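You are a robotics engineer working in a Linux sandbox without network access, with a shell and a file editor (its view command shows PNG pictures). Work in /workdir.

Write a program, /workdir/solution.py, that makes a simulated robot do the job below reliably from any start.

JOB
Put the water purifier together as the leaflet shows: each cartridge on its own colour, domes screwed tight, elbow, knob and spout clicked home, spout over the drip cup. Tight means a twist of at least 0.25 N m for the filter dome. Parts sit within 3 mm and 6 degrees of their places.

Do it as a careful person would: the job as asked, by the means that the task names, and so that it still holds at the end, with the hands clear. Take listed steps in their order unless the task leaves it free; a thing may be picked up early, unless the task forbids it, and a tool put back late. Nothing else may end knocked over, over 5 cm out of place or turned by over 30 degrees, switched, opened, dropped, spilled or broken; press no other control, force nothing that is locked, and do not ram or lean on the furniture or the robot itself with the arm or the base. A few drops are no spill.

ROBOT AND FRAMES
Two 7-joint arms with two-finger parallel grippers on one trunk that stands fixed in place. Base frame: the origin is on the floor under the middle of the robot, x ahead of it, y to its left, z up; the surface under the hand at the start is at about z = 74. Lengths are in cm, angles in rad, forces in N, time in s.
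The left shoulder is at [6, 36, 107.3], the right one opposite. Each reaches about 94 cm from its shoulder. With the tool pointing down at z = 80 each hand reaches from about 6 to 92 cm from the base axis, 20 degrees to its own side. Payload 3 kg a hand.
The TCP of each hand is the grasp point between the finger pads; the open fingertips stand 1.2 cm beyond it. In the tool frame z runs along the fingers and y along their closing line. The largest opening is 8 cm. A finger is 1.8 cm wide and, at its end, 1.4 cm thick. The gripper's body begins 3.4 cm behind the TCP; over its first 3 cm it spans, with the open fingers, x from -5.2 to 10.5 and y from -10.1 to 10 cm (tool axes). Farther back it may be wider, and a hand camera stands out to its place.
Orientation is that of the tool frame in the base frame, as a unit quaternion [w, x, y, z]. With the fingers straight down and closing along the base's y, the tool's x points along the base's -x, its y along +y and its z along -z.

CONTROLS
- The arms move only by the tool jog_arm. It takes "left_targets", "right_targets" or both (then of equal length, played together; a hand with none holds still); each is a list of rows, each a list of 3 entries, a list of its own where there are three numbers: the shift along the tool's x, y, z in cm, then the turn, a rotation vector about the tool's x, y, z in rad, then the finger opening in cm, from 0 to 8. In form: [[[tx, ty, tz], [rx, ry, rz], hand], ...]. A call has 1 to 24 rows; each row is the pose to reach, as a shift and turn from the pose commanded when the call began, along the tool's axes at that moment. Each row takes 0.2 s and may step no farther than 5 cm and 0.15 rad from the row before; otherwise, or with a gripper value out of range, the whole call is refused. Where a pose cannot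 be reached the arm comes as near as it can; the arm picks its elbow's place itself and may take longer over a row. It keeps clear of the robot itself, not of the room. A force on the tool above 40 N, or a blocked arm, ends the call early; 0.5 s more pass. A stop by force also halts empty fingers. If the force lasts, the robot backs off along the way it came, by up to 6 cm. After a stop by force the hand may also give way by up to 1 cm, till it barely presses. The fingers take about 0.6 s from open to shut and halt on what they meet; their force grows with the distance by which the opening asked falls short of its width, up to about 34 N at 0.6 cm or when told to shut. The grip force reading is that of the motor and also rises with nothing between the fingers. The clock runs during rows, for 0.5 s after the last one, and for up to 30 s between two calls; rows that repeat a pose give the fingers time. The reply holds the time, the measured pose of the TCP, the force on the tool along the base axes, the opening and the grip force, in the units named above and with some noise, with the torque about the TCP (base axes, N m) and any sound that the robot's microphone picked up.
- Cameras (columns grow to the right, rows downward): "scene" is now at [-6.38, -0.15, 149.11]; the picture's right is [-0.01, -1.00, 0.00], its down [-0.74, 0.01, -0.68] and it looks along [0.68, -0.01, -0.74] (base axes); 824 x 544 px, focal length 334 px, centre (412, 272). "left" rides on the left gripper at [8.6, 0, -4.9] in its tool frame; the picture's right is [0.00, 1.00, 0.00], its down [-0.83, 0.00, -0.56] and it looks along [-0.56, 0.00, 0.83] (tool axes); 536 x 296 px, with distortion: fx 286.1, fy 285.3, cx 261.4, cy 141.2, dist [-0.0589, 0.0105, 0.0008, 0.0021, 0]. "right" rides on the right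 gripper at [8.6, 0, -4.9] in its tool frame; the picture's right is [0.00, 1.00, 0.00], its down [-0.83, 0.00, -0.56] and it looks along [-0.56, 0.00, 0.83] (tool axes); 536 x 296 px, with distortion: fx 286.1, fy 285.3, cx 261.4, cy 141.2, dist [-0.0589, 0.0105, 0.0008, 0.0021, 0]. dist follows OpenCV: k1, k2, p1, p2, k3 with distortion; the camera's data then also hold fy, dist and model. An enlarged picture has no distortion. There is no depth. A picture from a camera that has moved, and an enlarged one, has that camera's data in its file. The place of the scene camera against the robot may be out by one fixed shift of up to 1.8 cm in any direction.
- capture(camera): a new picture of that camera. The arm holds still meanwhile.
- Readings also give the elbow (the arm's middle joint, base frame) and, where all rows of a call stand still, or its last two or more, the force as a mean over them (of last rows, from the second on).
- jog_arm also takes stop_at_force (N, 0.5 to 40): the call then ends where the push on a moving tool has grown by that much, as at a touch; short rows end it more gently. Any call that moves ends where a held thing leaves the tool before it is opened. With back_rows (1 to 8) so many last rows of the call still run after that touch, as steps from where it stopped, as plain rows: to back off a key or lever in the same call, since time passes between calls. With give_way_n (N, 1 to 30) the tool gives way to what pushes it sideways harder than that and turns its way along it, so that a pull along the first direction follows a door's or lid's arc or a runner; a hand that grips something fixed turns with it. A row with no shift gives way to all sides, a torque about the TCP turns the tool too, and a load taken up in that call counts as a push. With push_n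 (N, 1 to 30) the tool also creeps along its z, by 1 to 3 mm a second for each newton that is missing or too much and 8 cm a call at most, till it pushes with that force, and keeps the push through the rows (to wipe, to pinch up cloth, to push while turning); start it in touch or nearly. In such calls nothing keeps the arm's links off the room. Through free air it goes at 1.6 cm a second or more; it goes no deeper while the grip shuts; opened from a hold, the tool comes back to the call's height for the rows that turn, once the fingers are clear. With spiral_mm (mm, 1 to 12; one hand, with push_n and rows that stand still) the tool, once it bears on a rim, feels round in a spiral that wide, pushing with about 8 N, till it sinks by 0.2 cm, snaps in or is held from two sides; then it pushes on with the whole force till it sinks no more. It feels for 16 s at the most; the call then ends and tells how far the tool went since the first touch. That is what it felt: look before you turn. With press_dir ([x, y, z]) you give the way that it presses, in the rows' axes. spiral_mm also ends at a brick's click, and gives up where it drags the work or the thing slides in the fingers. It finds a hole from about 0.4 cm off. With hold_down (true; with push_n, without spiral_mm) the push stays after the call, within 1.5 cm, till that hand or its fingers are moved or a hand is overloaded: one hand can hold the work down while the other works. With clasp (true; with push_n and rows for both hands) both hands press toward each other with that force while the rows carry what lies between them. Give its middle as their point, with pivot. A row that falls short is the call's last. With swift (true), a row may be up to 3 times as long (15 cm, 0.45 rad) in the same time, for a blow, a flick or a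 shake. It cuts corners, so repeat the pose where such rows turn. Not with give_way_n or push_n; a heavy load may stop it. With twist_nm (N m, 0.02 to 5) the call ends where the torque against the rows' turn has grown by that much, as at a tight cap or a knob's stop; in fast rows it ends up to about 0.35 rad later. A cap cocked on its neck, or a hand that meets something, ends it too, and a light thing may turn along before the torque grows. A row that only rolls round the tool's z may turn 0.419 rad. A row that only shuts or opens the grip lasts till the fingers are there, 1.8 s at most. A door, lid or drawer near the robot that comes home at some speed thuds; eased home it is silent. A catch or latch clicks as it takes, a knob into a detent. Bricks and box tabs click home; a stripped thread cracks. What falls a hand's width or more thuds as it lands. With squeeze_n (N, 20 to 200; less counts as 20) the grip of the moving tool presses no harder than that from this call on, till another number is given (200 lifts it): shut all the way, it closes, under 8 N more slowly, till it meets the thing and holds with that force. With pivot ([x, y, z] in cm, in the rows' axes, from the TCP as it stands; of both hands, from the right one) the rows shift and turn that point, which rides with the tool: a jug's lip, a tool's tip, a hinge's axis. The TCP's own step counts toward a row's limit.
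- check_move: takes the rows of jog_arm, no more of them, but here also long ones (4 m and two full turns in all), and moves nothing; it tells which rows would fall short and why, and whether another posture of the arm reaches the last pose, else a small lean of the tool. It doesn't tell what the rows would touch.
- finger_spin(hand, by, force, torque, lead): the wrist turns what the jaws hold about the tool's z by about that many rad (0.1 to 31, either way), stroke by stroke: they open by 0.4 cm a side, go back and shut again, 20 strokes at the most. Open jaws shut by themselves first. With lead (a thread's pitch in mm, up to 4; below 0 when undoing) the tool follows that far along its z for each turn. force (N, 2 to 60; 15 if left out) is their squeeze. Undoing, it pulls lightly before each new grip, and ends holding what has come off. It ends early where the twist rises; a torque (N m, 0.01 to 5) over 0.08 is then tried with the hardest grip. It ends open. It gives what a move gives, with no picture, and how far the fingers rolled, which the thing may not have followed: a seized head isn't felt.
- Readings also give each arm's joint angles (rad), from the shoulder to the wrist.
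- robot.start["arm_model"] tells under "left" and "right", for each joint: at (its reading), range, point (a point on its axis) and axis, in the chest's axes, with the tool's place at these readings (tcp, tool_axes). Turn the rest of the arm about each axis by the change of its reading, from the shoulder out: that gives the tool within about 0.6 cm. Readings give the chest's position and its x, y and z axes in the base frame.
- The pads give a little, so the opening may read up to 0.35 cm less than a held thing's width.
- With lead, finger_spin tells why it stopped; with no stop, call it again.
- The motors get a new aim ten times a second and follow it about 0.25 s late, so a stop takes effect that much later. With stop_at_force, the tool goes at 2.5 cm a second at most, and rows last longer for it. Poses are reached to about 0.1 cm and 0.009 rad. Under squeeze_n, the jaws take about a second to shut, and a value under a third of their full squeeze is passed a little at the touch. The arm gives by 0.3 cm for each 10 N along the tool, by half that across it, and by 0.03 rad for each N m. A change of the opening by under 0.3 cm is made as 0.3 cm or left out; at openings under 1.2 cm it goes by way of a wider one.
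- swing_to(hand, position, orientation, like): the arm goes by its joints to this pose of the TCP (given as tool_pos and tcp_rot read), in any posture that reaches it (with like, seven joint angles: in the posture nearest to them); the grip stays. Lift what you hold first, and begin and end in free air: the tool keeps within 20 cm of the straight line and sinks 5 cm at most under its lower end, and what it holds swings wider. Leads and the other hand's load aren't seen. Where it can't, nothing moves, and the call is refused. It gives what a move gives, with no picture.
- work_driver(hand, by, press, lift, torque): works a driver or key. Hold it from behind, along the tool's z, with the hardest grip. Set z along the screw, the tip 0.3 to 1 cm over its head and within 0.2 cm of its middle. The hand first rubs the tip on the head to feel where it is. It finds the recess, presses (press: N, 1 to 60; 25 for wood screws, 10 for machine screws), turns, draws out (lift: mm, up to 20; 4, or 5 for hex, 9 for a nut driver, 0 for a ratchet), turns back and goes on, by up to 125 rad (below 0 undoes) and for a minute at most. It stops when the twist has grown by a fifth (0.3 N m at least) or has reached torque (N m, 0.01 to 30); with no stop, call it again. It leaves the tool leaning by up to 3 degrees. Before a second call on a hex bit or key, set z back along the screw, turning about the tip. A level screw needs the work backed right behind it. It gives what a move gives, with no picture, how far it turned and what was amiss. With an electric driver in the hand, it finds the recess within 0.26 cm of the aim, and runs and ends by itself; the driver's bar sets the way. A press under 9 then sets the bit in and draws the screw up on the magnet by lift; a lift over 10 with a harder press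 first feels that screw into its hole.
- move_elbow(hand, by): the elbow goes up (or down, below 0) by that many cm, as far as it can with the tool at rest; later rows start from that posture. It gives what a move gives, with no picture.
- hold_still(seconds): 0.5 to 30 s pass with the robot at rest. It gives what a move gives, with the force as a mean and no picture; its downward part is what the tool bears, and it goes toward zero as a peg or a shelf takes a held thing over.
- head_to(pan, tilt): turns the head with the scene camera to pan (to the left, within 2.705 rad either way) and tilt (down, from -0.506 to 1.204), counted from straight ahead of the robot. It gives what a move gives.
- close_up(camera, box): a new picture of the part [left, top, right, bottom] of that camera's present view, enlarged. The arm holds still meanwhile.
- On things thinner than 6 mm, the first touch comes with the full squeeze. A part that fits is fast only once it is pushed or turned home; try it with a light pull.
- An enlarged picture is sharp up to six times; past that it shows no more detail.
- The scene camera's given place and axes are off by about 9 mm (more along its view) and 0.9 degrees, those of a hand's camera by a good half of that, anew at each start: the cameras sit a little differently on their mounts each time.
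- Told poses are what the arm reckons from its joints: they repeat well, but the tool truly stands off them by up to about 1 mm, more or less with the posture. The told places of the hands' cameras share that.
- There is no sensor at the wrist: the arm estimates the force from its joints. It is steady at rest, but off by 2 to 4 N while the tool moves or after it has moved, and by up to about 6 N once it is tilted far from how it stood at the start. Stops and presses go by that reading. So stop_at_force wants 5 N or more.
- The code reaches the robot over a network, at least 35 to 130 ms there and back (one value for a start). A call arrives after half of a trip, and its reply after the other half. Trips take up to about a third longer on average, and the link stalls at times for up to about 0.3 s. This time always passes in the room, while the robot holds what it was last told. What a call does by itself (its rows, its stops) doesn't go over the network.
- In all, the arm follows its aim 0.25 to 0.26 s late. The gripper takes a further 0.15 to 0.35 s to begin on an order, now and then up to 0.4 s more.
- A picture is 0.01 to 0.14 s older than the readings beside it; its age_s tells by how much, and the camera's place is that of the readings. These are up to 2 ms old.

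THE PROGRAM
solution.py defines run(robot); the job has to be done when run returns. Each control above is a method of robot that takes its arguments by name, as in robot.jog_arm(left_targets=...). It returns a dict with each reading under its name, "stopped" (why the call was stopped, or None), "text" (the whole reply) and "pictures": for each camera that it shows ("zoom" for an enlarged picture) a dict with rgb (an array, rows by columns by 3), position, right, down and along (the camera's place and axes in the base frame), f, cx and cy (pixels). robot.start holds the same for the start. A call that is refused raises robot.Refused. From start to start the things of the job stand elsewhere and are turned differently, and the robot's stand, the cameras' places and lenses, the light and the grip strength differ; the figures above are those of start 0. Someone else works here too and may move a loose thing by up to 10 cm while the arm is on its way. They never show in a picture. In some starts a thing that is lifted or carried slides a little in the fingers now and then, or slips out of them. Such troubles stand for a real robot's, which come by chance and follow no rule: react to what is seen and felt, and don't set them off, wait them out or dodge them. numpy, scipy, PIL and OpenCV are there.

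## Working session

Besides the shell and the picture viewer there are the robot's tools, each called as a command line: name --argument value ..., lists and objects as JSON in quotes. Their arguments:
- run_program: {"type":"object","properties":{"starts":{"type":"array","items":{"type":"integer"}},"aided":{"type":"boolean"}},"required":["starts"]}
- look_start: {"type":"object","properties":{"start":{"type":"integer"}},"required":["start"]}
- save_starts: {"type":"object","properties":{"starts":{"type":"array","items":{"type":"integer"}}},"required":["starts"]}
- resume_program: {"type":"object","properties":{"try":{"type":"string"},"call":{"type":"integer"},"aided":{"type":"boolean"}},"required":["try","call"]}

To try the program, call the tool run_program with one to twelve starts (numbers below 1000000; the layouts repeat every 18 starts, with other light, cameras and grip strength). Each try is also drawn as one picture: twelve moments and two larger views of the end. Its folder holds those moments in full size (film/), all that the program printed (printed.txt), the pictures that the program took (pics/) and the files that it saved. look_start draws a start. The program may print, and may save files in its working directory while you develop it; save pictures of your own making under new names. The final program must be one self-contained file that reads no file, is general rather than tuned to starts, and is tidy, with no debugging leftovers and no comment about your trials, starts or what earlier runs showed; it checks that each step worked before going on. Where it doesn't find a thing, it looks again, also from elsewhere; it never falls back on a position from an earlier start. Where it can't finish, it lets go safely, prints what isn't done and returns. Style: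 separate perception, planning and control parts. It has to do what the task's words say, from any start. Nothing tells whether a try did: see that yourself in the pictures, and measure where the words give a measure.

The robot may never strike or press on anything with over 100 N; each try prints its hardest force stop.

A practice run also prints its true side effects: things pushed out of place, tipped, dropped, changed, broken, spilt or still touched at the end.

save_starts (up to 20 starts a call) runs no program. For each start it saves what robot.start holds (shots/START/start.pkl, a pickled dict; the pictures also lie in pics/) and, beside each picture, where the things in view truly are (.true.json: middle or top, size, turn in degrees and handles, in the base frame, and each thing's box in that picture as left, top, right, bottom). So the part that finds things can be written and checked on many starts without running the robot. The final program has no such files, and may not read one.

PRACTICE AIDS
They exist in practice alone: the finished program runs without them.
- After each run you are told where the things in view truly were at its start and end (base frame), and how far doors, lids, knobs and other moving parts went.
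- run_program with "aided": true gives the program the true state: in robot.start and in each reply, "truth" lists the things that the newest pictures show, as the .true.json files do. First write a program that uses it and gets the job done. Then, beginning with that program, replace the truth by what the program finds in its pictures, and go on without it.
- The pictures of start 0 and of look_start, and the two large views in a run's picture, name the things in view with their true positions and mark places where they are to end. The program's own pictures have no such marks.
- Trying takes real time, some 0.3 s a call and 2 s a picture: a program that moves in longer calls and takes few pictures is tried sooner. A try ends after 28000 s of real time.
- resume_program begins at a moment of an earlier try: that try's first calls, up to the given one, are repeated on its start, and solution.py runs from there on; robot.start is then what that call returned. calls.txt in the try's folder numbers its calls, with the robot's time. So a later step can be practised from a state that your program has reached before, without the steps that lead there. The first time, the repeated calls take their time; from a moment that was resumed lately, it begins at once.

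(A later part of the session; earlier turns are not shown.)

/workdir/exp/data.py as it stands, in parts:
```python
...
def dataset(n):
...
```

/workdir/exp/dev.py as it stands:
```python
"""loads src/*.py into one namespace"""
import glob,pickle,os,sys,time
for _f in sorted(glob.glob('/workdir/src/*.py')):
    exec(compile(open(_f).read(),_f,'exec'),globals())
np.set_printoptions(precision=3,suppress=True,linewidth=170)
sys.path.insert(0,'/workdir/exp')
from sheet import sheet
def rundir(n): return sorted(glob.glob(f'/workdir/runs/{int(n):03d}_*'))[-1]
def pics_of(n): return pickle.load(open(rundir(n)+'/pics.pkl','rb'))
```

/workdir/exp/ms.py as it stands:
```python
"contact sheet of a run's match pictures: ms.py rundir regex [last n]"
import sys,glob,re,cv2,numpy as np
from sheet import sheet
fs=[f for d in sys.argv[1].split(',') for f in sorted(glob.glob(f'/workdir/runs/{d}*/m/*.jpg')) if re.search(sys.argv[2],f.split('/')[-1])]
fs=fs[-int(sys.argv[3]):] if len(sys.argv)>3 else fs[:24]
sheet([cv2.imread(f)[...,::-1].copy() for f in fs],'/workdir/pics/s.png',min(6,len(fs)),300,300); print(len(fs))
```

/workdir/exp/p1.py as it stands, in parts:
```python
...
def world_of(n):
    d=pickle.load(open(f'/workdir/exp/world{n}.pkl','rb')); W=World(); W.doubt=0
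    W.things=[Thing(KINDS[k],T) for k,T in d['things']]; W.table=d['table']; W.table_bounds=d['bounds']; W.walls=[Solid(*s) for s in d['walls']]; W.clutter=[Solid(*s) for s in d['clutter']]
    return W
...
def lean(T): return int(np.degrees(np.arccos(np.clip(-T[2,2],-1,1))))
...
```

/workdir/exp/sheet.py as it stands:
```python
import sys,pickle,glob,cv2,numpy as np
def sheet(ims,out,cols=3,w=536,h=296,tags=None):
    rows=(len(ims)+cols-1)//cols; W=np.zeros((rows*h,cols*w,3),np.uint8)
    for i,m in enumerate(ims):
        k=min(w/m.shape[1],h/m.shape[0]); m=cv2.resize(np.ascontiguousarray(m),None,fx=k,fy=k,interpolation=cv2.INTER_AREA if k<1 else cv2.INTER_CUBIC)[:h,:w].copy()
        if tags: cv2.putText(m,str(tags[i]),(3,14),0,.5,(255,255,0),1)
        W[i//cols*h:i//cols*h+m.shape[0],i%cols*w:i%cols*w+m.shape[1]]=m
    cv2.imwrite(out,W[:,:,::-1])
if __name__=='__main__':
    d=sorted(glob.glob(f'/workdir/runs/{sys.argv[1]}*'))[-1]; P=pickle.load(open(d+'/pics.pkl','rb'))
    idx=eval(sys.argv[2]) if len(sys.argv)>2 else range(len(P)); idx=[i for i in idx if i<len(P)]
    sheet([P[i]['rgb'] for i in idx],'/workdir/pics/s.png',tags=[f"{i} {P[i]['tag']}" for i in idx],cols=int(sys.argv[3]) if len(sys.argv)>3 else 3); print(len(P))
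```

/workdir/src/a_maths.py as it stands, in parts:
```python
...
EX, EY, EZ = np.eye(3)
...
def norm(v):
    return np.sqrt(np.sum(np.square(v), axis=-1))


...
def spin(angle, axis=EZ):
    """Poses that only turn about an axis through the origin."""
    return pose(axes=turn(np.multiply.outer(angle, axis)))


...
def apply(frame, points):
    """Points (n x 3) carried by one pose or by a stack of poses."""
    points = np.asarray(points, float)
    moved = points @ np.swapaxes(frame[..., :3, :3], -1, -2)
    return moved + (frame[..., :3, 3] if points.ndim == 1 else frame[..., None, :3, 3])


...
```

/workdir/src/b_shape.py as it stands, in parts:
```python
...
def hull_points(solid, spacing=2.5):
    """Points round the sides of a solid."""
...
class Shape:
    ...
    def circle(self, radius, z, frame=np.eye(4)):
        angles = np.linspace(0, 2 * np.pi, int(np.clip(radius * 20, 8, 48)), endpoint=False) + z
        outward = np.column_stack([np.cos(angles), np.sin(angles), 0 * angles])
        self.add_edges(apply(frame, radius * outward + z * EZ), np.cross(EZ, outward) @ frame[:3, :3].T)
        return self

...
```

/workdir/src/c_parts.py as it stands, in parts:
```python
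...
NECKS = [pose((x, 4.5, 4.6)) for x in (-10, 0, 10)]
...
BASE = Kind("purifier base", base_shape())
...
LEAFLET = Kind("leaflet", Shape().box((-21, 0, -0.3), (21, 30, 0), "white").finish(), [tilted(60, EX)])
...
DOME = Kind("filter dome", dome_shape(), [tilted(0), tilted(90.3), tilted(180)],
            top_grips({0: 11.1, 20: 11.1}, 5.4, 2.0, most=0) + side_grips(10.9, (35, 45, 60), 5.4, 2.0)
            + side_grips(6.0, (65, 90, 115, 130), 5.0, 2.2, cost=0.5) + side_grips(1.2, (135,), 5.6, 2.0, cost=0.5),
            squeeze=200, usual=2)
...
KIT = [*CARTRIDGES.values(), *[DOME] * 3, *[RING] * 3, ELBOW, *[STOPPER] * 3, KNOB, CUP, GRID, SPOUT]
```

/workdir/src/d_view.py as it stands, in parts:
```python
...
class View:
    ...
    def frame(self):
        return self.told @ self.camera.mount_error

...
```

run_program --starts '[42,45,46]' --aided true

```text
start 42: the program ran to its end; ended at 117 s after 84 calls; force stops 0; side effects: none; picture: runs/020_start42/film.png
truly, at the start (base frame, cm): purifier base middle [61.9, -27.6, 77.1], turned -87.0 degrees; sealing ring middle [45.3, -10.8, 75.7], turned -100.0 degrees; sediment cartridge middle [70.9, 5.5, 78.2], turned -59.0 degrees; cartridge stopper middle [31.0, -43.8, 75.3], turned -32.0 degrees; sealing ring middle [44.0, -18.2, 75.7], turned -100.0 degrees; carbon cartridge middle [60.8, -1.8, 78.2], turned -97.0 degrees; cartridge stopper middle [33.4, -37.8, 75.3], turned 59.0 degrees; sealing ring middle [42.8, -25.6, 75.7], turned -100.0 degrees; mineral cartridge middle [50.4, -1.7, 78.2], turned 36.0 degrees; cartridge stopper middle [64.8, -51.9, 75.3], turned 85.0 degrees; drip cup middle [48.4, -55.3, 74.9], turned 7.0 degrees; drip grid middle [37.6, -58.5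, 75.1], turned -99.0 degrees; filter dome middle [50.2, -47.2, 80.2], turned -103.0 degrees; filter dome middle [57.4, -51.0, 80.2], turned -113.0 degrees; filter dome middle [74.3, -58.4, 76.7], turned -10.0 degrees; hose elbow middle [78.8, 2.0, 75.0], turned -92.0 degrees
truly, at the end (base frame, cm): purifier base middle [61.9, -27.6, 77.1], turned -87.0 degrees; sealing ring middle [45.3, -10.8, 75.7], turned -100.0 degrees; sediment cartridge middle [70.9, 5.5, 78.2], turned -59.0 degrees; cartridge stopper middle [31.0, -43.8, 75.3], turned -32.0 degrees; sealing ring middle [44.0, -18.2, 75.7], turned -100.0 degrees; carbon cartridge middle [60.8, -1.8, 78.2], turned -97.0 degrees; cartridge stopper middle [33.4, -37.8, 75.3], turned 59.0 degrees; sealing ring middle [42.8, -25.6, 75.7], turned -100.0 degrees; mineral cartridge middle [50.4, -1.7, 78.2], turned 36.0 degrees; cartridge stopper middle [64.8, -51.9, 75.3], turned 85.0 degrees; drip cup middle [48.4, -55.3, 74.9], turned 7.0 degrees; drip grid middle [37.6, -58.5, 75.1], turned -99.0 degrees; filter dome middle [50.2, -47.2, 80.2], turned -103.0 degrees; filter dome middle [57.4, -51.0, 80.2], turned -113.0 degrees; filter dome middle [74.3, -58.4, 76.7], turned -10.0 degrees; hose elbow middle [78.8, 2.0, 75.0], turned -92.0 degrees
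150 s 579 MB pics 41 missing [] mirages 0 {1: 'black', 0: 'white', 2: 'orange'}

start 45: the program ran to its end; ended at 95 s after 66 calls; force stops 0; side effects: none; picture: runs/020_start45/film.png
truly, at the start (base frame, cm): purifier base middle [65.1, -0.9, 77.1], turned -83.0 degrees; sealing ring middle [46.0, 8.6, 75.7], turned -78.0 degrees; sediment cartridge middle [43.0, 28.1, 78.2], turned -109.0 degrees; cartridge stopper middle [80.4, -34.6, 75.2], turned -154.0 degrees; sealing ring middle [47.5, 1.2, 75.7], turned -78.0 degrees; carbon cartridge middle [46.8, 17.7, 78.2], turned 148.0 degrees; cartridge stopper middle [43.2, -13.2, 75.3], turned -49.0 degrees; sealing ring middle [49.1, -6.1, 75.7], turned -78.0 degrees; mineral cartridge middle [56.5, 31.3, 78.2], turned -78.0 degrees; cartridge stopper middle [47.4, -22.3, 75.3], turned 122.0 degrees; drip cup middle [50.0, -39.4, 74.9], turned 89.0 degrees; drip grid middle [57.9, -37.2, 75.1], turned -78.0 degrees; filter dome middle [67.0, -27.4, 76.7], turned 119.0 degrees; filter dome middle [78.6, -25.7, 76.7], turned -171.0 degrees; filter dome middle [91.1, -23.9, 76.7], turned 153.0 degrees; hose elbow middle [81.2, -6.1, 75.0], turned 86.0 degrees
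truly, at the end (base frame, cm): purifier base middle [65.1, -0.9, 77.1], turned -83.0 degrees; sealing ring middle [46.0, 8.6, 75.7], turned -78.0 degrees; sediment cartridge middle [43.0, 28.1, 78.2], turned -109.0 degrees; cartridge stopper middle [80.4, -34.6, 75.2], turned -154.0 degrees; sealing ring middle [47.5, 1.2, 75.7], turned -78.0 degrees; carbon cartridge middle [46.8, 17.7, 78.2], turned 148.0 degrees; cartridge stopper middle [43.2, -13.2, 75.3], turned -49.0 degrees; sealing ring middle [49.1, -6.1, 75.7], turned -78.0 degrees; mineral cartridge middle [56.5, 31.3, 78.2], turned -78.0 degrees; cartridge stopper middle [47.4, -22.3, 75.3], turned 122.0 degrees; drip cup middle [50.0, -39.4, 74.9], turned 89.0 degrees; drip grid middle [57.9, -37.2, 75.1], turned -78.0 degrees; filter dome middle [67.0, -27.4, 76.7], turned 119.0 degrees; filter dome middle [78.6, -25.7, 76.7], turned -171.0 degrees; filter dome middle [91.1, -23.9, 76.7], turned 153.0 degrees; hose elbow middle [81.2, -6.1, 75.0], turned 86.0 degrees
129 s 567 MB pics 35 missing [] mirages 0 {1: 'black', 0: 'white', 2: 'orange'}

start 46: the program ran to its end; ended at 60 s after 60 calls; force stops 0; side effects: none; picture: runs/020_start46/film.png
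truly, at the start (base frame, cm): purifier base middle [59.5, -18.9, 77.1], turned -90.0 degrees; sealing ring middle [37.3, -4.1, 75.7], turned -89.0 degrees; sediment cartridge middle [35.6, 3.5, 78.2], turned -80.0 degrees; cartridge stopper middle [30.4, -23.6, 75.3], turned -119.0 degrees; sealing ring middle [37.4, -11.6, 75.7], turned -89.0 degrees; carbon cartridge middle [45.6, 4.3, 78.2], turned -43.0 degrees; cartridge stopper middle [39.2, -42.7, 75.9], turned 92.0 degrees; sealing ring middle [37.5, -19.1, 75.7], turned -89.0 degrees; mineral cartridge middle [33.7, 14.9, 78.2], turned 78.0 degrees; cartridge stopper middle [28.4, -38.9, 75.3], turned 35.0 degrees; drip cup middle [49.1, -51.9, 74.9], turned 70.0 degrees; drip grid middle [60.3, -40.5, 75.1], turned 135.0 degrees; filter dome middle [49.0, -42.8, 76.7], turned 82.0 degrees; filter dome middle [62.2, -51.6, 76.7], turned -54.0 degrees; filter dome middle [75.7, -43.4, 76.7], turned -21.0 degrees; hose elbow middle [68.2, 14.4, 75.0], turned 69.0 degrees
truly, at the end (base frame, cm): purifier base middle [59.5, -18.9, 77.1], turned -90.0 degrees; sealing ring middle [37.3, -4.1, 75.7], turned -89.0 degrees; sediment cartridge middle [35.6, 3.5, 78.2], turned -80.0 degrees; cartridge stopper middle [30.4, -23.6, 75.3], turned -119.0 degrees; sealing ring middle [37.4, -11.6, 75.7], turned -89.0 degrees; carbon cartridge middle [45.6, 4.3, 78.2], turned -43.0 degrees; cartridge stopper middle [39.2, -42.7, 75.9], turned 92.0 degrees; sealing ring middle [37.5, -19.1, 75.7], turned -89.0 degrees; mineral cartridge middle [33.7, 14.9, 78.2], turned 78.0 degrees; cartridge stopper middle [28.4, -38.9, 75.3], turned 35.0 degrees; drip cup middle [49.1, -51.9, 74.9], turned 70.0 degrees; drip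 grid middle [60.3, -40.5, 75.1], turned 135.0 degrees; filter dome middle [49.0, -42.8, 76.7], turned 82.0 degrees; filter dome middle [62.2, -51.6, 76.7], turned -54.0 degrees; filter dome middle [75.7, -43.4, 76.7], turned -21.0 degrees; hose elbow middle [68.2, 14.4, 75.0], turned 69.0 degrees
98 s 581 MB pics 33 missing [] mirages 0 {1: 'black', 0: 'white', 2: 'orange'}
```

```bash
cd /workdir/exp && export OMP_NUM_THREADS=1 OPENBLAS_NUM_THREADS=1 && for s in $(seq 36 53); do f=$(ls ../runs/0{17,18,19,20}_start$s/world.pkl 2>/dev/null | tail -1); cp $f world$((s-36)).pkl; done; cat data.py | head -30; cat ../survey.py; cat > w1.py <<'E'
from p1 import *
import json
MAP={'sediment cartridge':'white cartridge','carbon cartridge':'black cartridge','mineral cartridge':'orange cartridge','cartridge stopper':'stopper','curved spout':'spout','tap knob':'knob'}
for n in range(18):
    W=world_of(n); tr={}
    for f in glob.glob(f'/workdir/shots/{n}/pics/*.true.json'):
        d=json.load(open(f)); d=d if isinstance(d,list) else d.get('things',d)
        for t in d:
            p=t.get('middle'); 
            if p: tr[(t['name'],tuple(np.round(p)))]=np.array(p)
    out=[]; errs=[]
    for (name,_),p in tr.items():
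        c=[t for t in W.things if t.kind.name==MAP.get(name,name)]
        if not c: continue
        e=min(norm((t.centre-p)[:2]) for t in c); errs.append(e)
        if e>.6: out.append('%s %.1f'%(name,e))
    print(n,len(W.things),len(errs),'med %.2f'%np.median(errs),out,'clutter',len(W.clutter))
E
python3 w1.py
```

```text
from dev import *
def dataset(n):
    "layout n (0..17): scene picture, tiles, hand pictures, truth list"
    d=glob.glob(f'/workdir/runs/01[34]_start{n+18}')[0]; P=pickle.load(open(d+'/pics.pkl','rb')); T={}
    import json
    al=[t for p in P for t in (p['truth'] or [])]
    for c in ['scene','left','right']: al+=json.load(open(f'/workdir/shots/{n}/pics/000_{c}.true.json'))['things']
    for t in al:
        if not any(k[0]==t['name'] and norm(np.subtract(k[1],t['centre']))<1.5 for k in T): T[(t['name'],tuple(t['centre']))]=t
    return P[0],[p for p in P if p['tag']=='tile'],{p['cam']:p for p in P if p['tag']=='hand'},list(T.values())
def shrink(p,k):
    m=cv2.resize(p['rgb'],None,fx=k,fy=k,interpolation=cv2.INTER_AREA); return dict(p,rgb=m,f=p['f']*k,cx=p['cx']*k,cy=p['cy']*k)
def draw(view,items,k=1,box=None,col=(0,255,0)):
    m=np.clip(view.rgb.astype(float)*200/np.percentile(view.rgb,98),0,255).astype(np.uint8); o=np.zeros(2)
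    if box is not None:
        x0,y0,x1,y1=[int(max(0,b)) for b in box]; m=m[y0:y1,x0:x1]; o=np.array([x0,y0])
    m=cv2.resize(m,None,fx=k,fy=k,interpolation=cv2.INTER_CUBIC)
    for sh,T in items:
        e=sh.outline(apply(inverse(T),view.eye)); uv,d=view.project(apply(T,e[:,:3]))
        for u in uv[(d>1)&(np.abs(uv)<9000).all(1)]: cv2.circle(m,tuple(np.round(((u-o+.5)*k-.5)*4).astype(int)),3,col,-1,cv2.LINE_AA,2)
    return m
_S=pickle.load(open('/workdir/shots/0/start.pkl','rb'))
ARMS={h:Arm(_S['arm_model'][h],pose((0,0,107.3)),EY*(-1 if h=='left' else 1)) for h in HANDS}
def body_of(p,cam):
    out=[]
    for h in HANDS:
        if h==cam: out+=finger_solids(p['tool'][h],p['width'][h])
        elif 'q' in p: out+=ARMS[h].body(p['q'][h],p['width'][h])
    return out
import json,pickle,numpy as np
for s in range(18):
    d=pickle.load(open(f'shots/{s}/start.pkl','rb'))
    print('=== ',s,'L',d['left_tool_pos'],'R',d['right_tool_pos'],d['head pan, tilt'])
    seen={}
    for c in ['scene','left','right']:
        for t in json.load(open(f'shots/{s}/pics/000_{c}.true.json'))['things']:
            seen[(t['name'],tuple(t['centre']))]=t
    for k in sorted(seen):
        t=seen[k]; print('  ',t['name'],t['centre'],t['size'],t['yaw'],t['tilt'],t['foot_top_z'],{a:b for a,b in t.items() if a not in('name','centre','size','yaw','tilt','foot_top_z','box')} or '')
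0 21 0 med nan [] clutter 5
1 21 0 med nan [] clutter 8
2 21 0 med nan [] clutter 6
3 21 0 med nan [] clutter 7
4 21 0 med nan [] clutter 9
5 21 0 med nan [] clutter 9
6 21 0 med nan [] clutter 8
7 21 0 med nan [] clutter 6
8 21 0 med nan [] clutter 9
9 21 0 med nan [] clutter 6
10 21 0 med nan [] clutter 5
11 21 0 med nan [] clutter 9
12 21 0 med nan [] clutter 7
13 21 0 med nan [] clutter 9
14 21 0 med nan [] clutter 6
15 21 0 med nan [] clutter 9
16 21 0 med nan [] clutter 9
17 21 0 med nan [] clutter 5
numpy/_core/fromnumeric.py:3860: RuntimeWarning: Mean of empty slice.
  return _methods._mean(a, axis=axis, dtype=dtype,
numpy/_core/_methods.py:144: RuntimeWarning: invalid value encountered in scalar divide
  ret = ret.dtype.type(ret / rcount)
```

```bash
cd /workdir/exp && export OMP_NUM_THREADS=1 OPENBLAS_NUM_THREADS=1 && cat > w1.py <<'E'
from p1 import *
MAP={'sediment cartridge':'white cartridge','carbon cartridge':'black cartridge','mineral cartridge':'orange cartridge','cartridge stopper':'stopper','curved spout':'spout','tap knob':'knob'}
names=set()
for n in range(18):
    W=world_of(n); out=[]; errs=[]
    for t in dataset(n)[3]:
        name=t['name']; p=np.array(t['centre']); names.add(name)
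        c=[x for x in W.things if x.kind.name==MAP.get(name,name)]
        if not c: continue
        x=min(c,key=lambda x:norm((x.centre-p)[:2])); e=norm((x.centre-p)[:2]); errs.append(e); tl=180-lean(x.pose)
        if e>.6 and name!='curved spout' or e>2 or (abs(tl-t['tilt'])>12 and 'cartridge'!=name[-9:]): out.append('%s %.1f tilt %d/%d'%(name,e,tl,t['tilt']))
    print(n,len(W.things),len(errs),'med %.2f'%np.median(errs),out,'clutter',len(W.clutter))
print(names)
E
python3 w1.py; cat top.py
```

```text
0 21 17 med 0.18 ['cartridge stopper 0.8 tilt 1/0', 'drip cup 0.1 tilt 180/0', 'cartridge stopper 18.5 tilt 43/0'] clutter 5
1 21 16 med 0.13 ['drip cup 35.1 tilt 1/0'] clutter 8
2 21 16 med 0.14 [] clutter 6
3 21 16 med 0.09 [] clutter 7
4 21 16 med 0.13 ['cartridge stopper 0.1 tilt 45/128', 'drip cup 0.2 tilt 180/0'] clutter 9
5 21 16 med 0.11 ['cartridge stopper 0.1 tilt 44/0', 'drip cup 0.0 tilt 180/0'] clutter 9
6 21 16 med 0.07 [] clutter 8
7 21 16 med 0.07 [] clutter 6
8 21 16 med 0.14 ['cartridge stopper 0.7 tilt 1/0', 'drip cup 0.1 tilt 180/0'] clutter 9
9 21 16 med 0.08 [] clutter 6
10 21 16 med 0.25 [] clutter 5
11 21 16 med 0.23 [] clutter 9
12 21 16 med 0.08 ['cartridge stopper 18.4 tilt 1/127'] clutter 7
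13 21 17 med 0.10 ['cartridge stopper 13.2 tilt 1/0', 'drip cup 0.1 tilt 180/0', 'drip grid 40.6 tilt 152/0'] clutter 9
14 21 17 med 0.19 ['drip cup 0.2 tilt 180/0'] clutter 6
15 21 16 med 0.10 [] clutter 9
16 21 16 med 0.05 [] clutter 9
17 21 16 med 0.06 [] clutter 5
{'sealing ring', 'filter dome', 'curved spout', 'sediment cartridge', 'tap knob', 'carbon cartridge', 'hose elbow', 'mineral cartridge', 'drip cup', 'purifier base', 'cartridge stopper', 'drip grid'}
from meas import *
def topview(p,C,k=3,xs=(0,130),ys=(-85,85),z=74):
    X,Y=np.meshgrid(np.arange(xs[1],xs[0],-1/k),np.arange(ys[1],ys[0],-1/k),indexing='ij')
    uv=proj(p,C,np.stack([X,Y,0*X+z],-1).reshape(-1,3)).reshape(*X.shape,2).astype(np.float32)
    return cv2.remap(p['rgb'],uv[...,0],uv[...,1],cv2.INTER_LINEAR)
if __name__=='__main__':
  o=[]
  for n in range(18):
    s=pickle.load(open(f'/workdir/shots/{n}/start.pkl','rb')); p=s['pictures']['scene']; m=topview(p,told(p),2.5)
    for y in(-50,0,50): m[:,int((85-y)*2.5)]=(0,255,255)
    m[int((130-50)*2.5)]=(0,255,255); o.append(m)
  sheet(o,'/workdir/pics/s.png',6,425,325,tags=list(range(18)))
```

```bash
cd /workdir/exp && export OMP_NUM_THREADS=1 OPENBLAS_NUM_THREADS=1 && (python3 p1.py "range(0,9)" > /tmp/a.txt 2>&1 & python3 p1.py "range(9,18)" > /tmp/b.txt 2>&1; wait; cat /tmp/a.txt /tmp/b.txt)
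```

```text
0 9s topper:FAIL(picks 0 ends 84 at [ 60. -24.  75.] tilt 43) r dome:5r0Tl0 r dome:6r30Tr0 knob:FAIL(picks 0 ends 48 at [ 70. -46.  75.] tilt 1)  elbow:FAIL(picks 0 ends 10 at [63. 11. 75.] tilt 90) ip cup:FAIL(picks 0 ends 43 at [ 82. -41.  75.] tilt 180) spout:14l44Hl44Hr0
1 9s g ring:8l0Tr0 g ring:FAIL(picks 0 ends 46 at [ 33. -24.  76.] tilt 1) r dome:9r30Tr0 r dome:12r0Tr30Tr0 r dome:FAIL(picks 0 ends 22 at [ 49. -68.  77.] tilt 91)  elbow:FAIL(picks 0 ends 6 at [60.  3. 75.] tilt 91) p grid:FAIL(picks 3 ends 31 at [ 33. -24.  76.] tilt 153) spout:9l43Hr0
2 12s r dome:7r30Tr0 r dome:11r47Tr0 r dome:12r0Tl45Tr0 knob:FAIL(picks 0 ends 48 at [ 45. -25.  75.] tilt 20)  elbow:10r51Hr0 spout:8l44Hr0
3 7s r dome:12r14Tl30Tl0 r dome:FAIL(picks 0 ends 23 at [ 66. -41.  77.] tilt 91)  elbow:FAIL(picks 0 ends 5 at [70. -9. 75.] tilt 90) spout:FAIL(picks 0 ends 4 at [68. 20. 76.] tilt 89)
4 9s r dome:FAIL(picks 0 ends 24 at [ 79. -47.  77.] tilt 91) r dome:FAIL(picks 0 ends 23 at [ 58. -60.  77.] tilt 91) r dome:13r0Tr30Tr0  elbow:11r25Hr0 ip cup:FAIL(picks 4 ends 32 at [ 54. -55.  75.] tilt 180) spout:14l25Tl53Hr0
5 11s r dome:8r33Tr0 r dome:11r0Tl45Tr0  elbow:16r5Tl52Hl0 ip cup:FAIL(picks 0 ends 42 at [ 57. -57.  75.] tilt 180) spout:FAIL(picks 0 ends 2 at [64. 12. 75.] tilt 100)
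6 8s r dome:12r3Tl30Tr0  elbow:12l25Hr0 spout:10l44Hr0
7 9s r dome:6r45Tr0 r dome:7r33Tr0 r dome:13r15Tl45Tr0  elbow:FAIL(picks 0 ends 6 at [ 72. -21.  75.] tilt 90) spout:FAIL(picks 0 ends 2 at [66. 36. 75.] tilt 99)
8 10s topper:FAIL(picks 0 ends 69 at [ 73. -29.  75.] tilt 1) r dome:5l20Tl0 r dome:7r19Tl0 r dome:FAIL(picks 0 ends 0 at [ 82. -29.  77.] tilt 90)  elbow:11l25Hl0 ip cup:FAIL(picks 0 ends 45 at [ 90. -15.  75.] tilt 180) spout:12l1Tl53Hr0
9 8s topper:FAIL(picks 0 ends 165 at [ 80. -35.  75.] tilt 43) r dome:9r30Tr0 r dome:8r30Tr0 r dome:FAIL(picks 0 ends 23 at [ 91. -24.  77.] tilt 91)  elbow:FAIL(picks 0 ends 10 at [81. -6. 75.] tilt 90) spout:8l44Hl0
10 11s r dome:7r30Tr0 r dome:12r0Tr45Tr0 r dome:15r46Tl30Tr0 knob:9r44Tr0  elbow:FAIL(picks 0 ends 8 at [68. 14. 75.] tilt 90) spout:10l44Hr0
11 4s topper:FAIL(picks 0 ends 96 at [ 75. -55.  75.] tilt 1) r dome:FAIL(picks 0 ends 24 at [ 91. -52.  77.] tilt 91)  elbow:FAIL(picks 0 ends 10 at [76. 12. 75.] tilt 91) spout:9l44Hr0
12 11s topper:FAIL(picks 0 ends 182 at [ 76. -36.  75.] tilt 1) r dome:FAIL(picks 2 ends 48 at [ 83. -25.  77.] tilt 91) r dome:11r0Tr30Tr0 knob:FAIL(picks 0 ends 48 at [ 66. -41.  75.] tilt 2)  elbow:17r5Tr52Hr0 spout:8r53Hr0
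13 13s g ring:8l0Tr0 g ring:FAIL(picks 0 ends 34 at [ 35. -24.  76.] tilt 1) r dome:13r44Tl30Tr0 r dome:13r0Tr30Tr0  elbow:16r4Tr52Hr0 ip cup:FAIL(picks 0 ends 28 at [ 44. -69.  75.] tilt 180) p grid:FAIL(picks 0 ends 29 at [ 35. -24.  75.] tilt 152) spout:9r53Hr0
14 17s topper:13r15Tr45Tr22 r dome:8r33Tr0 r dome:12r44Tr30Tr0 r dome:11r0Tr30Tr0  elbow:11l52Hl0 ip cup:FAIL(picks 1 ends 37 at [ 29. -54.  75.] tilt 180) spout:9l31Hr0
15 4s r dome:FAIL(picks 0 ends 23 at [ 71. -56.  77.] tilt 91) r dome:FAIL(picks 0 ends 23 at [ 54. -62.  77.] tilt 91)  elbow:FAIL(picks 0 ends 10 at [75.  5. 75.] tilt 91) spout:9l34Hr0
16 9s r dome:12r0Tl30Tl0 r dome:12r14Tr30Tr0 r dome:7r47Tr0  elbow:FAIL(picks 0 ends 10 at [63.  1. 75.] tilt 90) spout:8l43Hr0
17 7s tridge:6l20Tr20 r dome:FAIL(picks 0 ends 24 at [ 72. -44.  77.] tilt 91) r dome:FAIL(picks 0 ends 24 at [ 78. -56.  77.] tilt 91) r dome:14r14Tr30Tr0  elbow:11l52Hl0 spout:FAIL(picks 0 ends 2 at [ 71. -54.  75.] tilt 100)
```

```bash
cd /workdir && for r in 017_start36 017_start37 018_start49 018_start48; do echo == $r; grep -E "^ *[0-9]+ (find|inspect)" runs/$r/log.txt | grep -E "stopper|cup|grid|spout|knob" | awk '{$1="";print}' | cut -c1-110 | awk '!seen[$0]++' | head -24; done; cd exp; python3 ms.py 017_start36,017_start37,018_start49,018_start48 "inspect.*(stopper|cup|grid)" 36
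```

```text
== 017_start36
 find #33 stopper 0.72 sh1.00 e9958999 [55.79, -42.11, 75.31] tilt 1
 find #33 stopper 0.62 sh1.00 e7888879 [60.47, -24.02, 75.27] tilt 42
 find #33 stopper 0.38 sh1.00 e6154699 [65.37, 4.41, 78.11] tilt 2
 find #33 knob 0.67 sh0.94 e9697889 [70.04, -46.2, 75.0] tilt 1
 find #33 drip cup 0.48 sh1.00 e5777687 [82.44, -40.95, 74.9] tilt 0
 find #33 drip grid 0.71 sh1.00 e8878899 [69.88, -38.87, 75.07] tilt 0
 find #33 spout 0.59 sh0.74 e8899889 [60.13, 22.85, 75.35] tilt 99
 find #33 stopper 0.39 sh1.00 e6243699 [65.35, 4.4, 78.13] tilt 1
 find #33 drip cup 0.48 sh1.00 e5787687 [82.44, -40.95, 74.9] tilt 1
 find #33 stopper 0.38 sh1.00 e6244699 [65.35, 4.42, 78.12] tilt 2
 inspect #37 drip cup 0.60 sh1.00 e9888886 [82.17, -40.98, 74.88] tilt 180
 inspect #39 stopper 0.40 sh0.95 e6353689 [65.93, 4.48, 77.78] tilt 33
== 017_start37
 find #33 stopper 0.78 sh1.00 e9878899 [38.52, -30.9, 75.31] tilt 0
 find #33 stopper 0.77 sh1.00 e9868999 [23.34, -31.08, 75.31] tilt 1
 find #33 stopper 0.46 sh1.00 e5943499 [49.09, -20.04, 78.06] tilt 43
 find #33 knob 0.29 sh0.86 e7730579 [22.3, -37.15, 74.99] tilt 0
 find #33 drip cup 0.33 sh1.00 e6666649 [32.74, -23.65, 76.4] tilt 2
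 find #33 drip grid 0.44 sh1.00 e6466687 [32.74, -23.66, 76.58] tilt 2
 find #33 spout 0.66 sh0.97 e8987989 [71.45, -2.5, 75.36] tilt 99
 find #33 knob 0.29 sh0.86 e7730579 [22.3, -37.15, 74.98] tilt 0
 find #33 drip cup 0.34 sh0.71 e5666759 [33.63, -24.05, 74.92] tilt 3
 find #33 drip grid 0.45 sh1.00 e6566687 [32.76, -23.64, 76.56] tilt 1
 find #33 knob 0.29 sh0.86 e7830479 [22.3, -37.16, 74.97] tilt 1
 find #33 drip cup 0.37 sh0.74 e7565769 [31.86, -31.46, 75.02] tilt 5
 inspect #37 stopper 0.38 sh1.00 e7553579 [49.56, -20.29, 77.85] tilt 32
 inspect #39 drip grid 0.35 sh1.00 e4454587 [33.04, -24.04, 75.84] tilt 152
 inspect #41 knob 0.75 sh1.00 e9889999 [22.32, -37.23, 74.98] tilt 1
 inspect #43 drip cup 0.41 sh0.79 e7797568 [31.38, -31.08, 74.9] tilt 1
== 018_start49
 find #33 stopper 0.29 sh0.99 e1227499 [47.86, -22.3, 78.06] tilt 42
 find #33 stopper 0.28 sh0.99 e2217499 [47.85, -22.31, 78.06] tilt 43
 find #33 stopper 0.30 sh0.99 e2237299 [47.82, -22.29, 78.08] tilt 42
 find #33 knob 0.53 sh1.00 e6385799 [45.91, -63.34, 74.99] tilt 0
 find #33 drip cup 0.41 sh1.00 e4786486 [44.33, -69.62, 74.91] tilt 0
 find #33 drip grid 0.46 sh1.00 e6565687 [34.3, -23.64, 76.57] tilt 2
 find #33 spout 0.57 sh0.70 e7789989 [48.39, 4.74, 75.36] tilt 99
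 find #33 stopper 0.28 sh1.00 e2432199 [47.86, -22.55, 77.72] tilt 26
 find #33 stopper 0.26 sh0.99 e1216499 [47.85, -22.31, 78.06] tilt 42
 find #33 stopper 0.30 sh0.99 e2236399 [47.84, -22.29, 78.06] tilt 43
 find #33 drip cup 0.40 sh1.00 e4776486 [44.32, -69.6, 74.93] tilt 0
 find #33 drip grid 0.45 sh1.00 e6565687 [34.3, -23.65, 76.57] tilt 2
 find #33 stopper 0.26 sh0.99 e1216499 [47.84, -22.3, 78.08] tilt 42
 find #33 stopper 0.27 sh0.99 e1217499 [47.84, -22.31, 78.07] tilt 42
 find #33 stopper 0.26 sh0.99 e1217399 [47.85, -22.3, 78.06] tilt 42
 inspect #41 drip cup 0.48 sh1.00 e7777777 [44.15, -69.44, 74.89] tilt 179
 inspect #43 drip grid 0.31 sh1.00 e3444487 [34.8, -23.64, 75.24] tilt 152
 find #43 stopper 0.27 sh0.99 e2225399 [47.85, -22.29, 78.06] tilt 43
 find #43 stopper 0.26 sh0.99 e1217499 [47.86, -22.31, 78.06] tilt 42
 find #43 stopper 0.29 sh0.99 e1236499 [47.84, -22.3, 78.08] tilt 42
 find #43 stopper 0.27 sh0.99 e1217499 [47.85, -22.31, 78.06] tilt 42
 find #43 stopper 0.23 sh1.00 e1043399 [47.77, -22.33, 78.1] tilt 1
 find #43 stopper 0.24 sh1.00 e4331199 [47.45, -22.36, 78.07] tilt 43
 find #43 stopper 0.29 sh0.99 e1237399 [47.86, -22.3, 78.05] tilt 42
== 018_start48
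 find #33 stopper 0.75 sh1.00 e8879899 [35.49, -0.89, 75.31] tilt 0
 find #33 stopper 0.62 sh1.00 e8847799 [75.64, -35.78, 75.31] tilt 0
 find #33 stopper 0.46 sh1.00 e6365699 [51.19, 6.56, 78.11] tilt 1
 find #33 knob 0.60 sh1.00 e8475799 [66.0, -41.29, 74.97] tilt 1
 find #33 drip cup 0.39 sh1.00 e5786369 [64.6, -32.59, 74.89] tilt 0
 find #33 drip grid 0.54 sh1.00 e7456799 [57.79, -40.39, 75.07] tilt 0
 find #33 spout 0.59 sh0.81 e8779989 [47.2, 29.81, 75.37] tilt 99
 find #33 stopper 0.47 sh1.00 e6365699 [51.2, 6.53, 78.08] tilt 2
 find #33 drip cup 0.39 sh1.00 e5686369 [64.59, -32.58, 74.91] tilt 1
 find #33 drip cup 0.42 sh1.00 e5787469 [64.59, -32.58, 74.9] tilt 0
 inspect #37 stopper 0.43 sh0.94 e7654579 [51.69, 6.63, 77.35] tilt 40
 inspect #41 drip cup 0.40 sh1.00 e8899749 [64.55, -32.59, 74.89] tilt 1
24
```

View /workdir/pics/s.png

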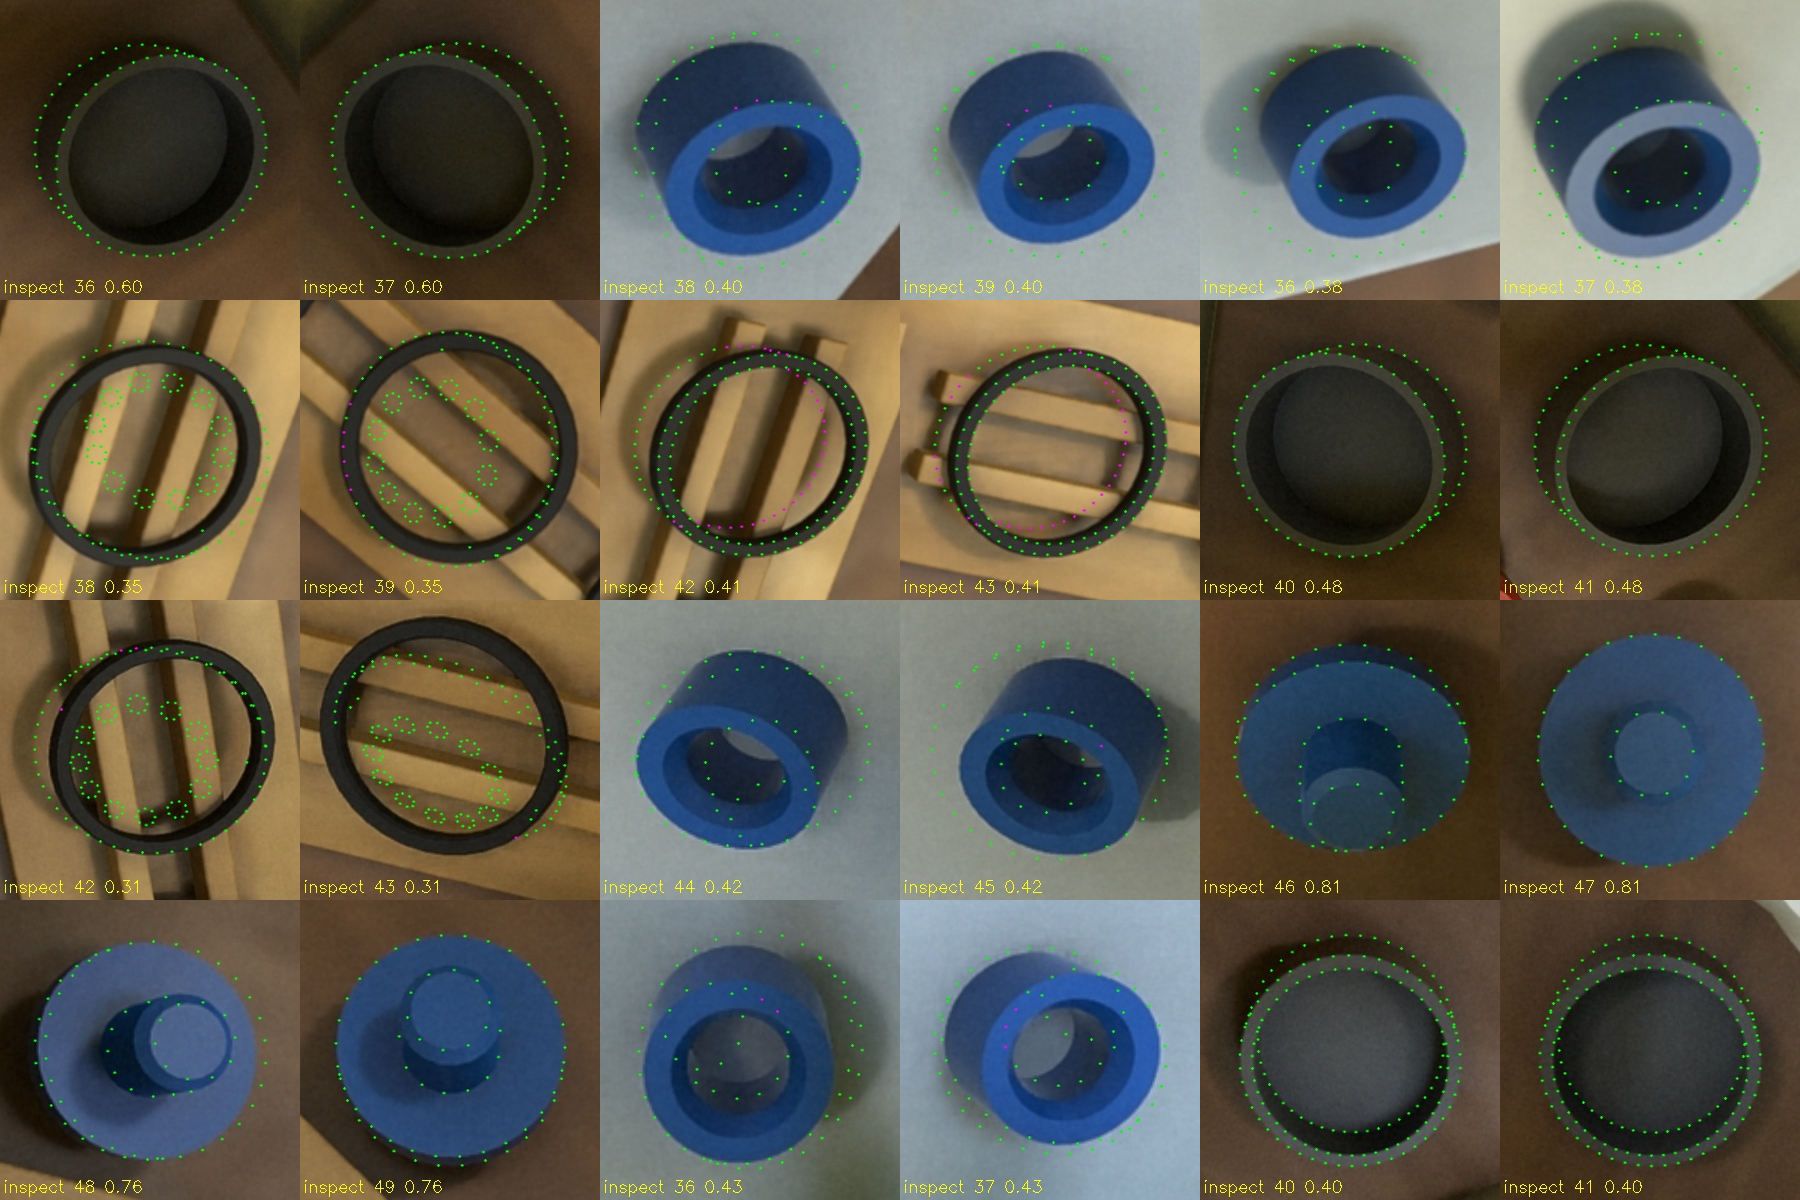

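```bash
cd /workdir/exp && export OMP_NUM_THREADS=1 OPENBLAS_NUM_THREADS=1 && cat > map.py <<'E'
from p1 import *
COL={'dome':(200,200,255),'ring':(90,90,90),'cartridge':(255,160,0),'stopper':(0,80,255),'knob':(255,0,0),'elbow':(0,255,255),'cup':(255,0,255),'grid':(0,255,0),'spout':(255,255,0),'base':(130,130,130),'board':(150,110,60),'block':(150,110,60),'leaflet':(255,255,255)}
def mapof(W,k=4.4,extra=()):
    im=np.zeros((int(100*k),int(135*k),3),np.uint8)
    px=lambda P:np.stack([(55-P[:,1])*k,(112-P[:,0])*k],1).astype(np.int32)
    def poly(s,c,fill=True):
        h=cv2.convexHull(px(hull_points(s) if s.half[2] else s.frame[:3,3]+s.radius*apply(spin(np.arange(12)*.52),EX)))
        cv2.fillConvexPoly(im,h,c) if fill else cv2.polylines(im,[h],True,c)
    for s in W.walls: poly(s,(60,60,0))
    for s in W.clutter: poly(s,(90,0,0))
    cv2.polylines(im,[px(apply(W.table,np.array([(W.table_bounds[i,0],W.table_bounds[j,1],0) for i,j in((0,0),(0,1),(1,1),(1,0))])))],True,(80,160,80))
    for t in sorted(W.things,key=lambda t:t.kind in KIT):
        for s in t.solids: poly(s,COL[t.kind.name.split()[-1]],t.kind is not LEAFLET)
        if t.kind is DOME: cv2.circle(im,tuple(px(apply(t.pose,np.array([[0,0,11.]])))[0]),4,(255,0,0),-1)
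        if t.kind is BASE:
            for p in px(apply(t.pose,np.array([n[:3,3] for n in NECKS]))): cv2.circle(im,tuple(p),int(2.7*k),(255,255,255))
    for s in extra: poly(s,(255,255,255),False)
    for y in(36,-36): cv2.circle(im,tuple(px(np.array([[14.,y,0]]))[0]),5,(255,255,255))
    return im
if __name__=='__main__':
    ns=eval(sys.argv[1]); sheet([mapof(world_of(n)) for n in ns],'/workdir/pics/s.png',3,594,440,tags=list(ns))
E
python3 map.py "[0,1,3,4,7,9,11,15,17]"
```

```text
(no output)
```

View /workdir/pics/s.png

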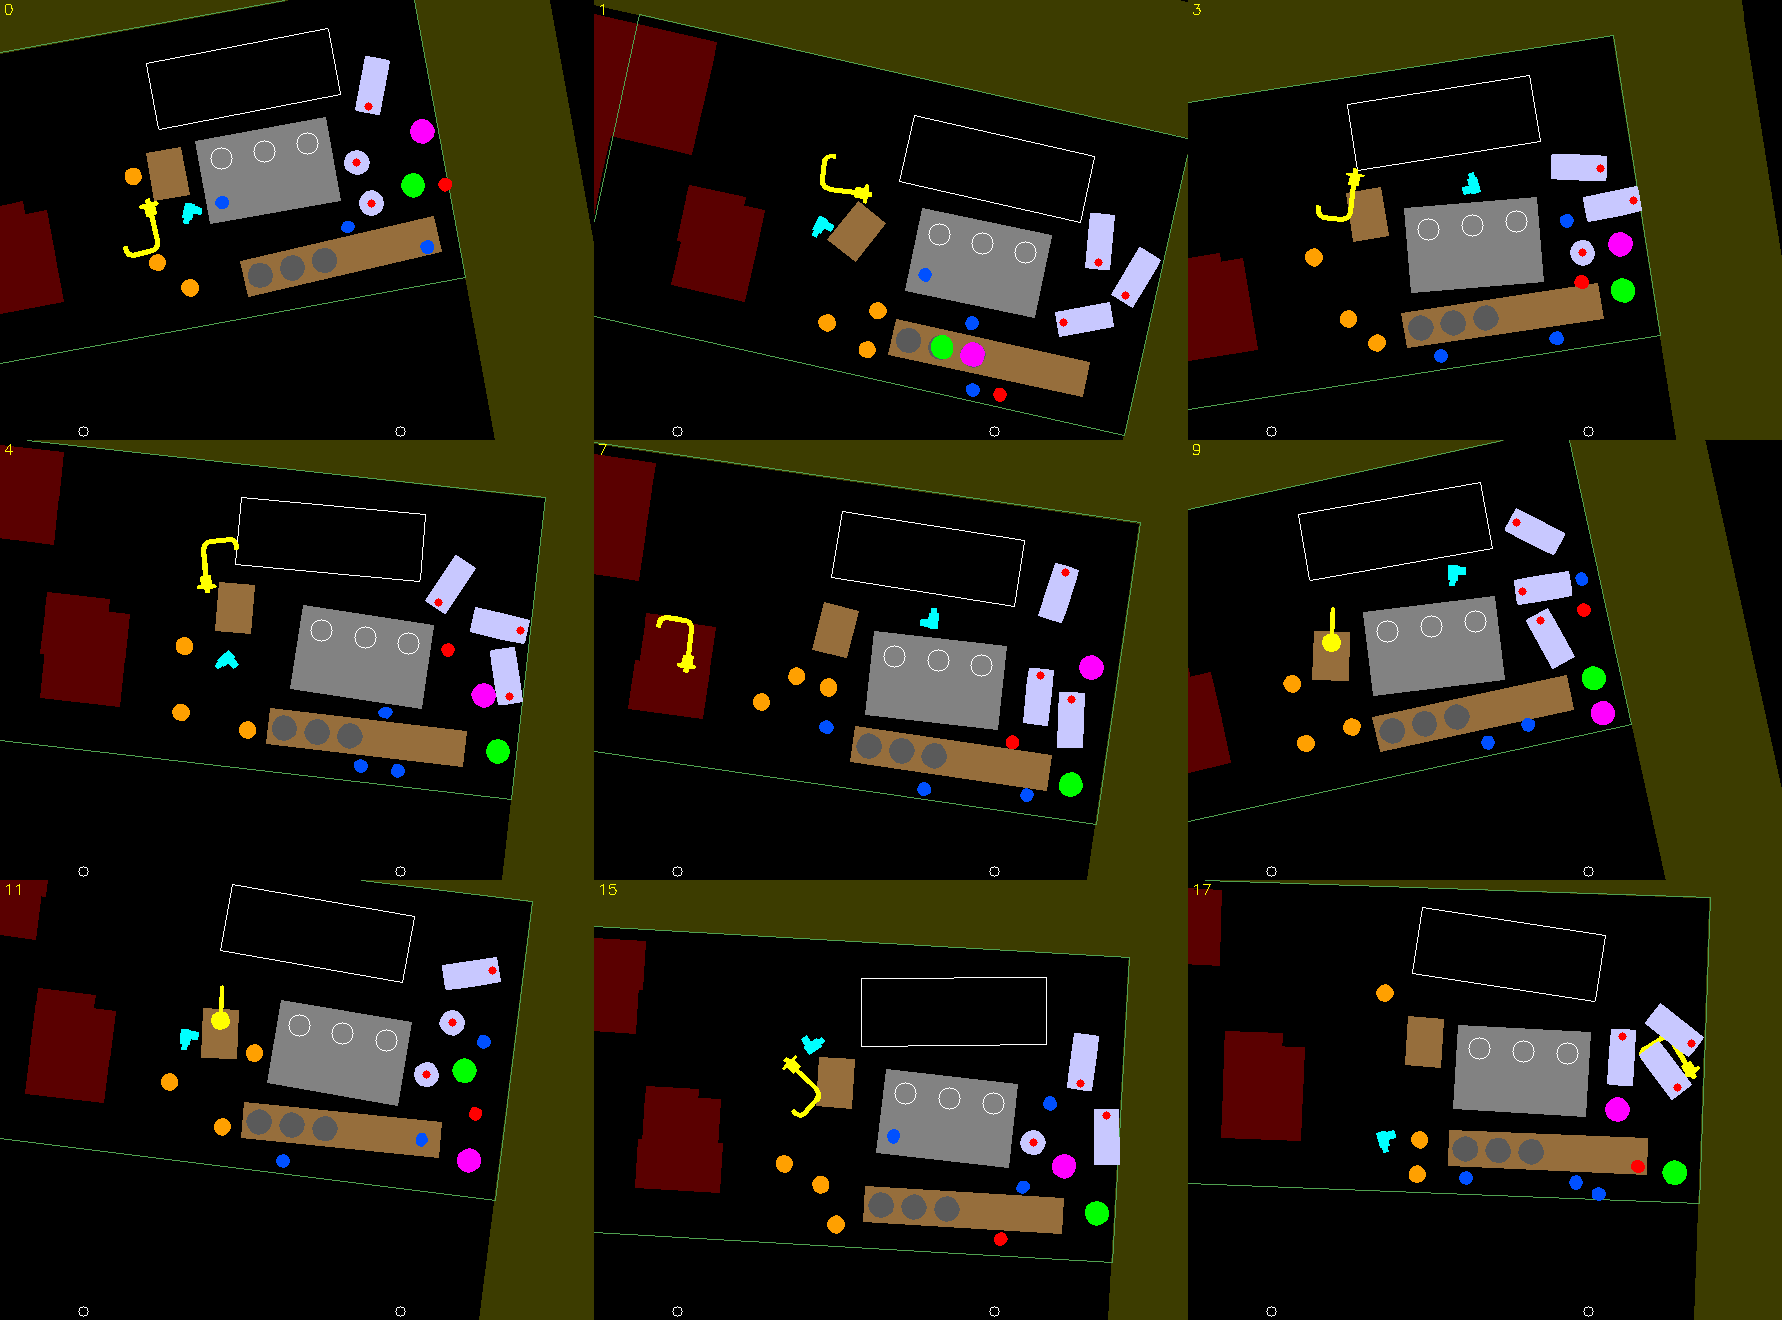

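```bash
cd /workdir/exp && export OMP_NUM_THREADS=1 OPENBLAS_NUM_THREADS=1 && cat > w2.py <<'E'
from p1 import *
ims=[]
for n in (0,4,15,1):
    s=pickle.load(open(f'/workdir/shots/{n}/start.pkl','rb')); ims.append(s['pictures']['scene']['rgb'])
sheet(ims,'/workdir/pics/s.png',2,824,544,tags=[0,4,15,1])
E
python3 w2.py
```

```text
(no output)
```

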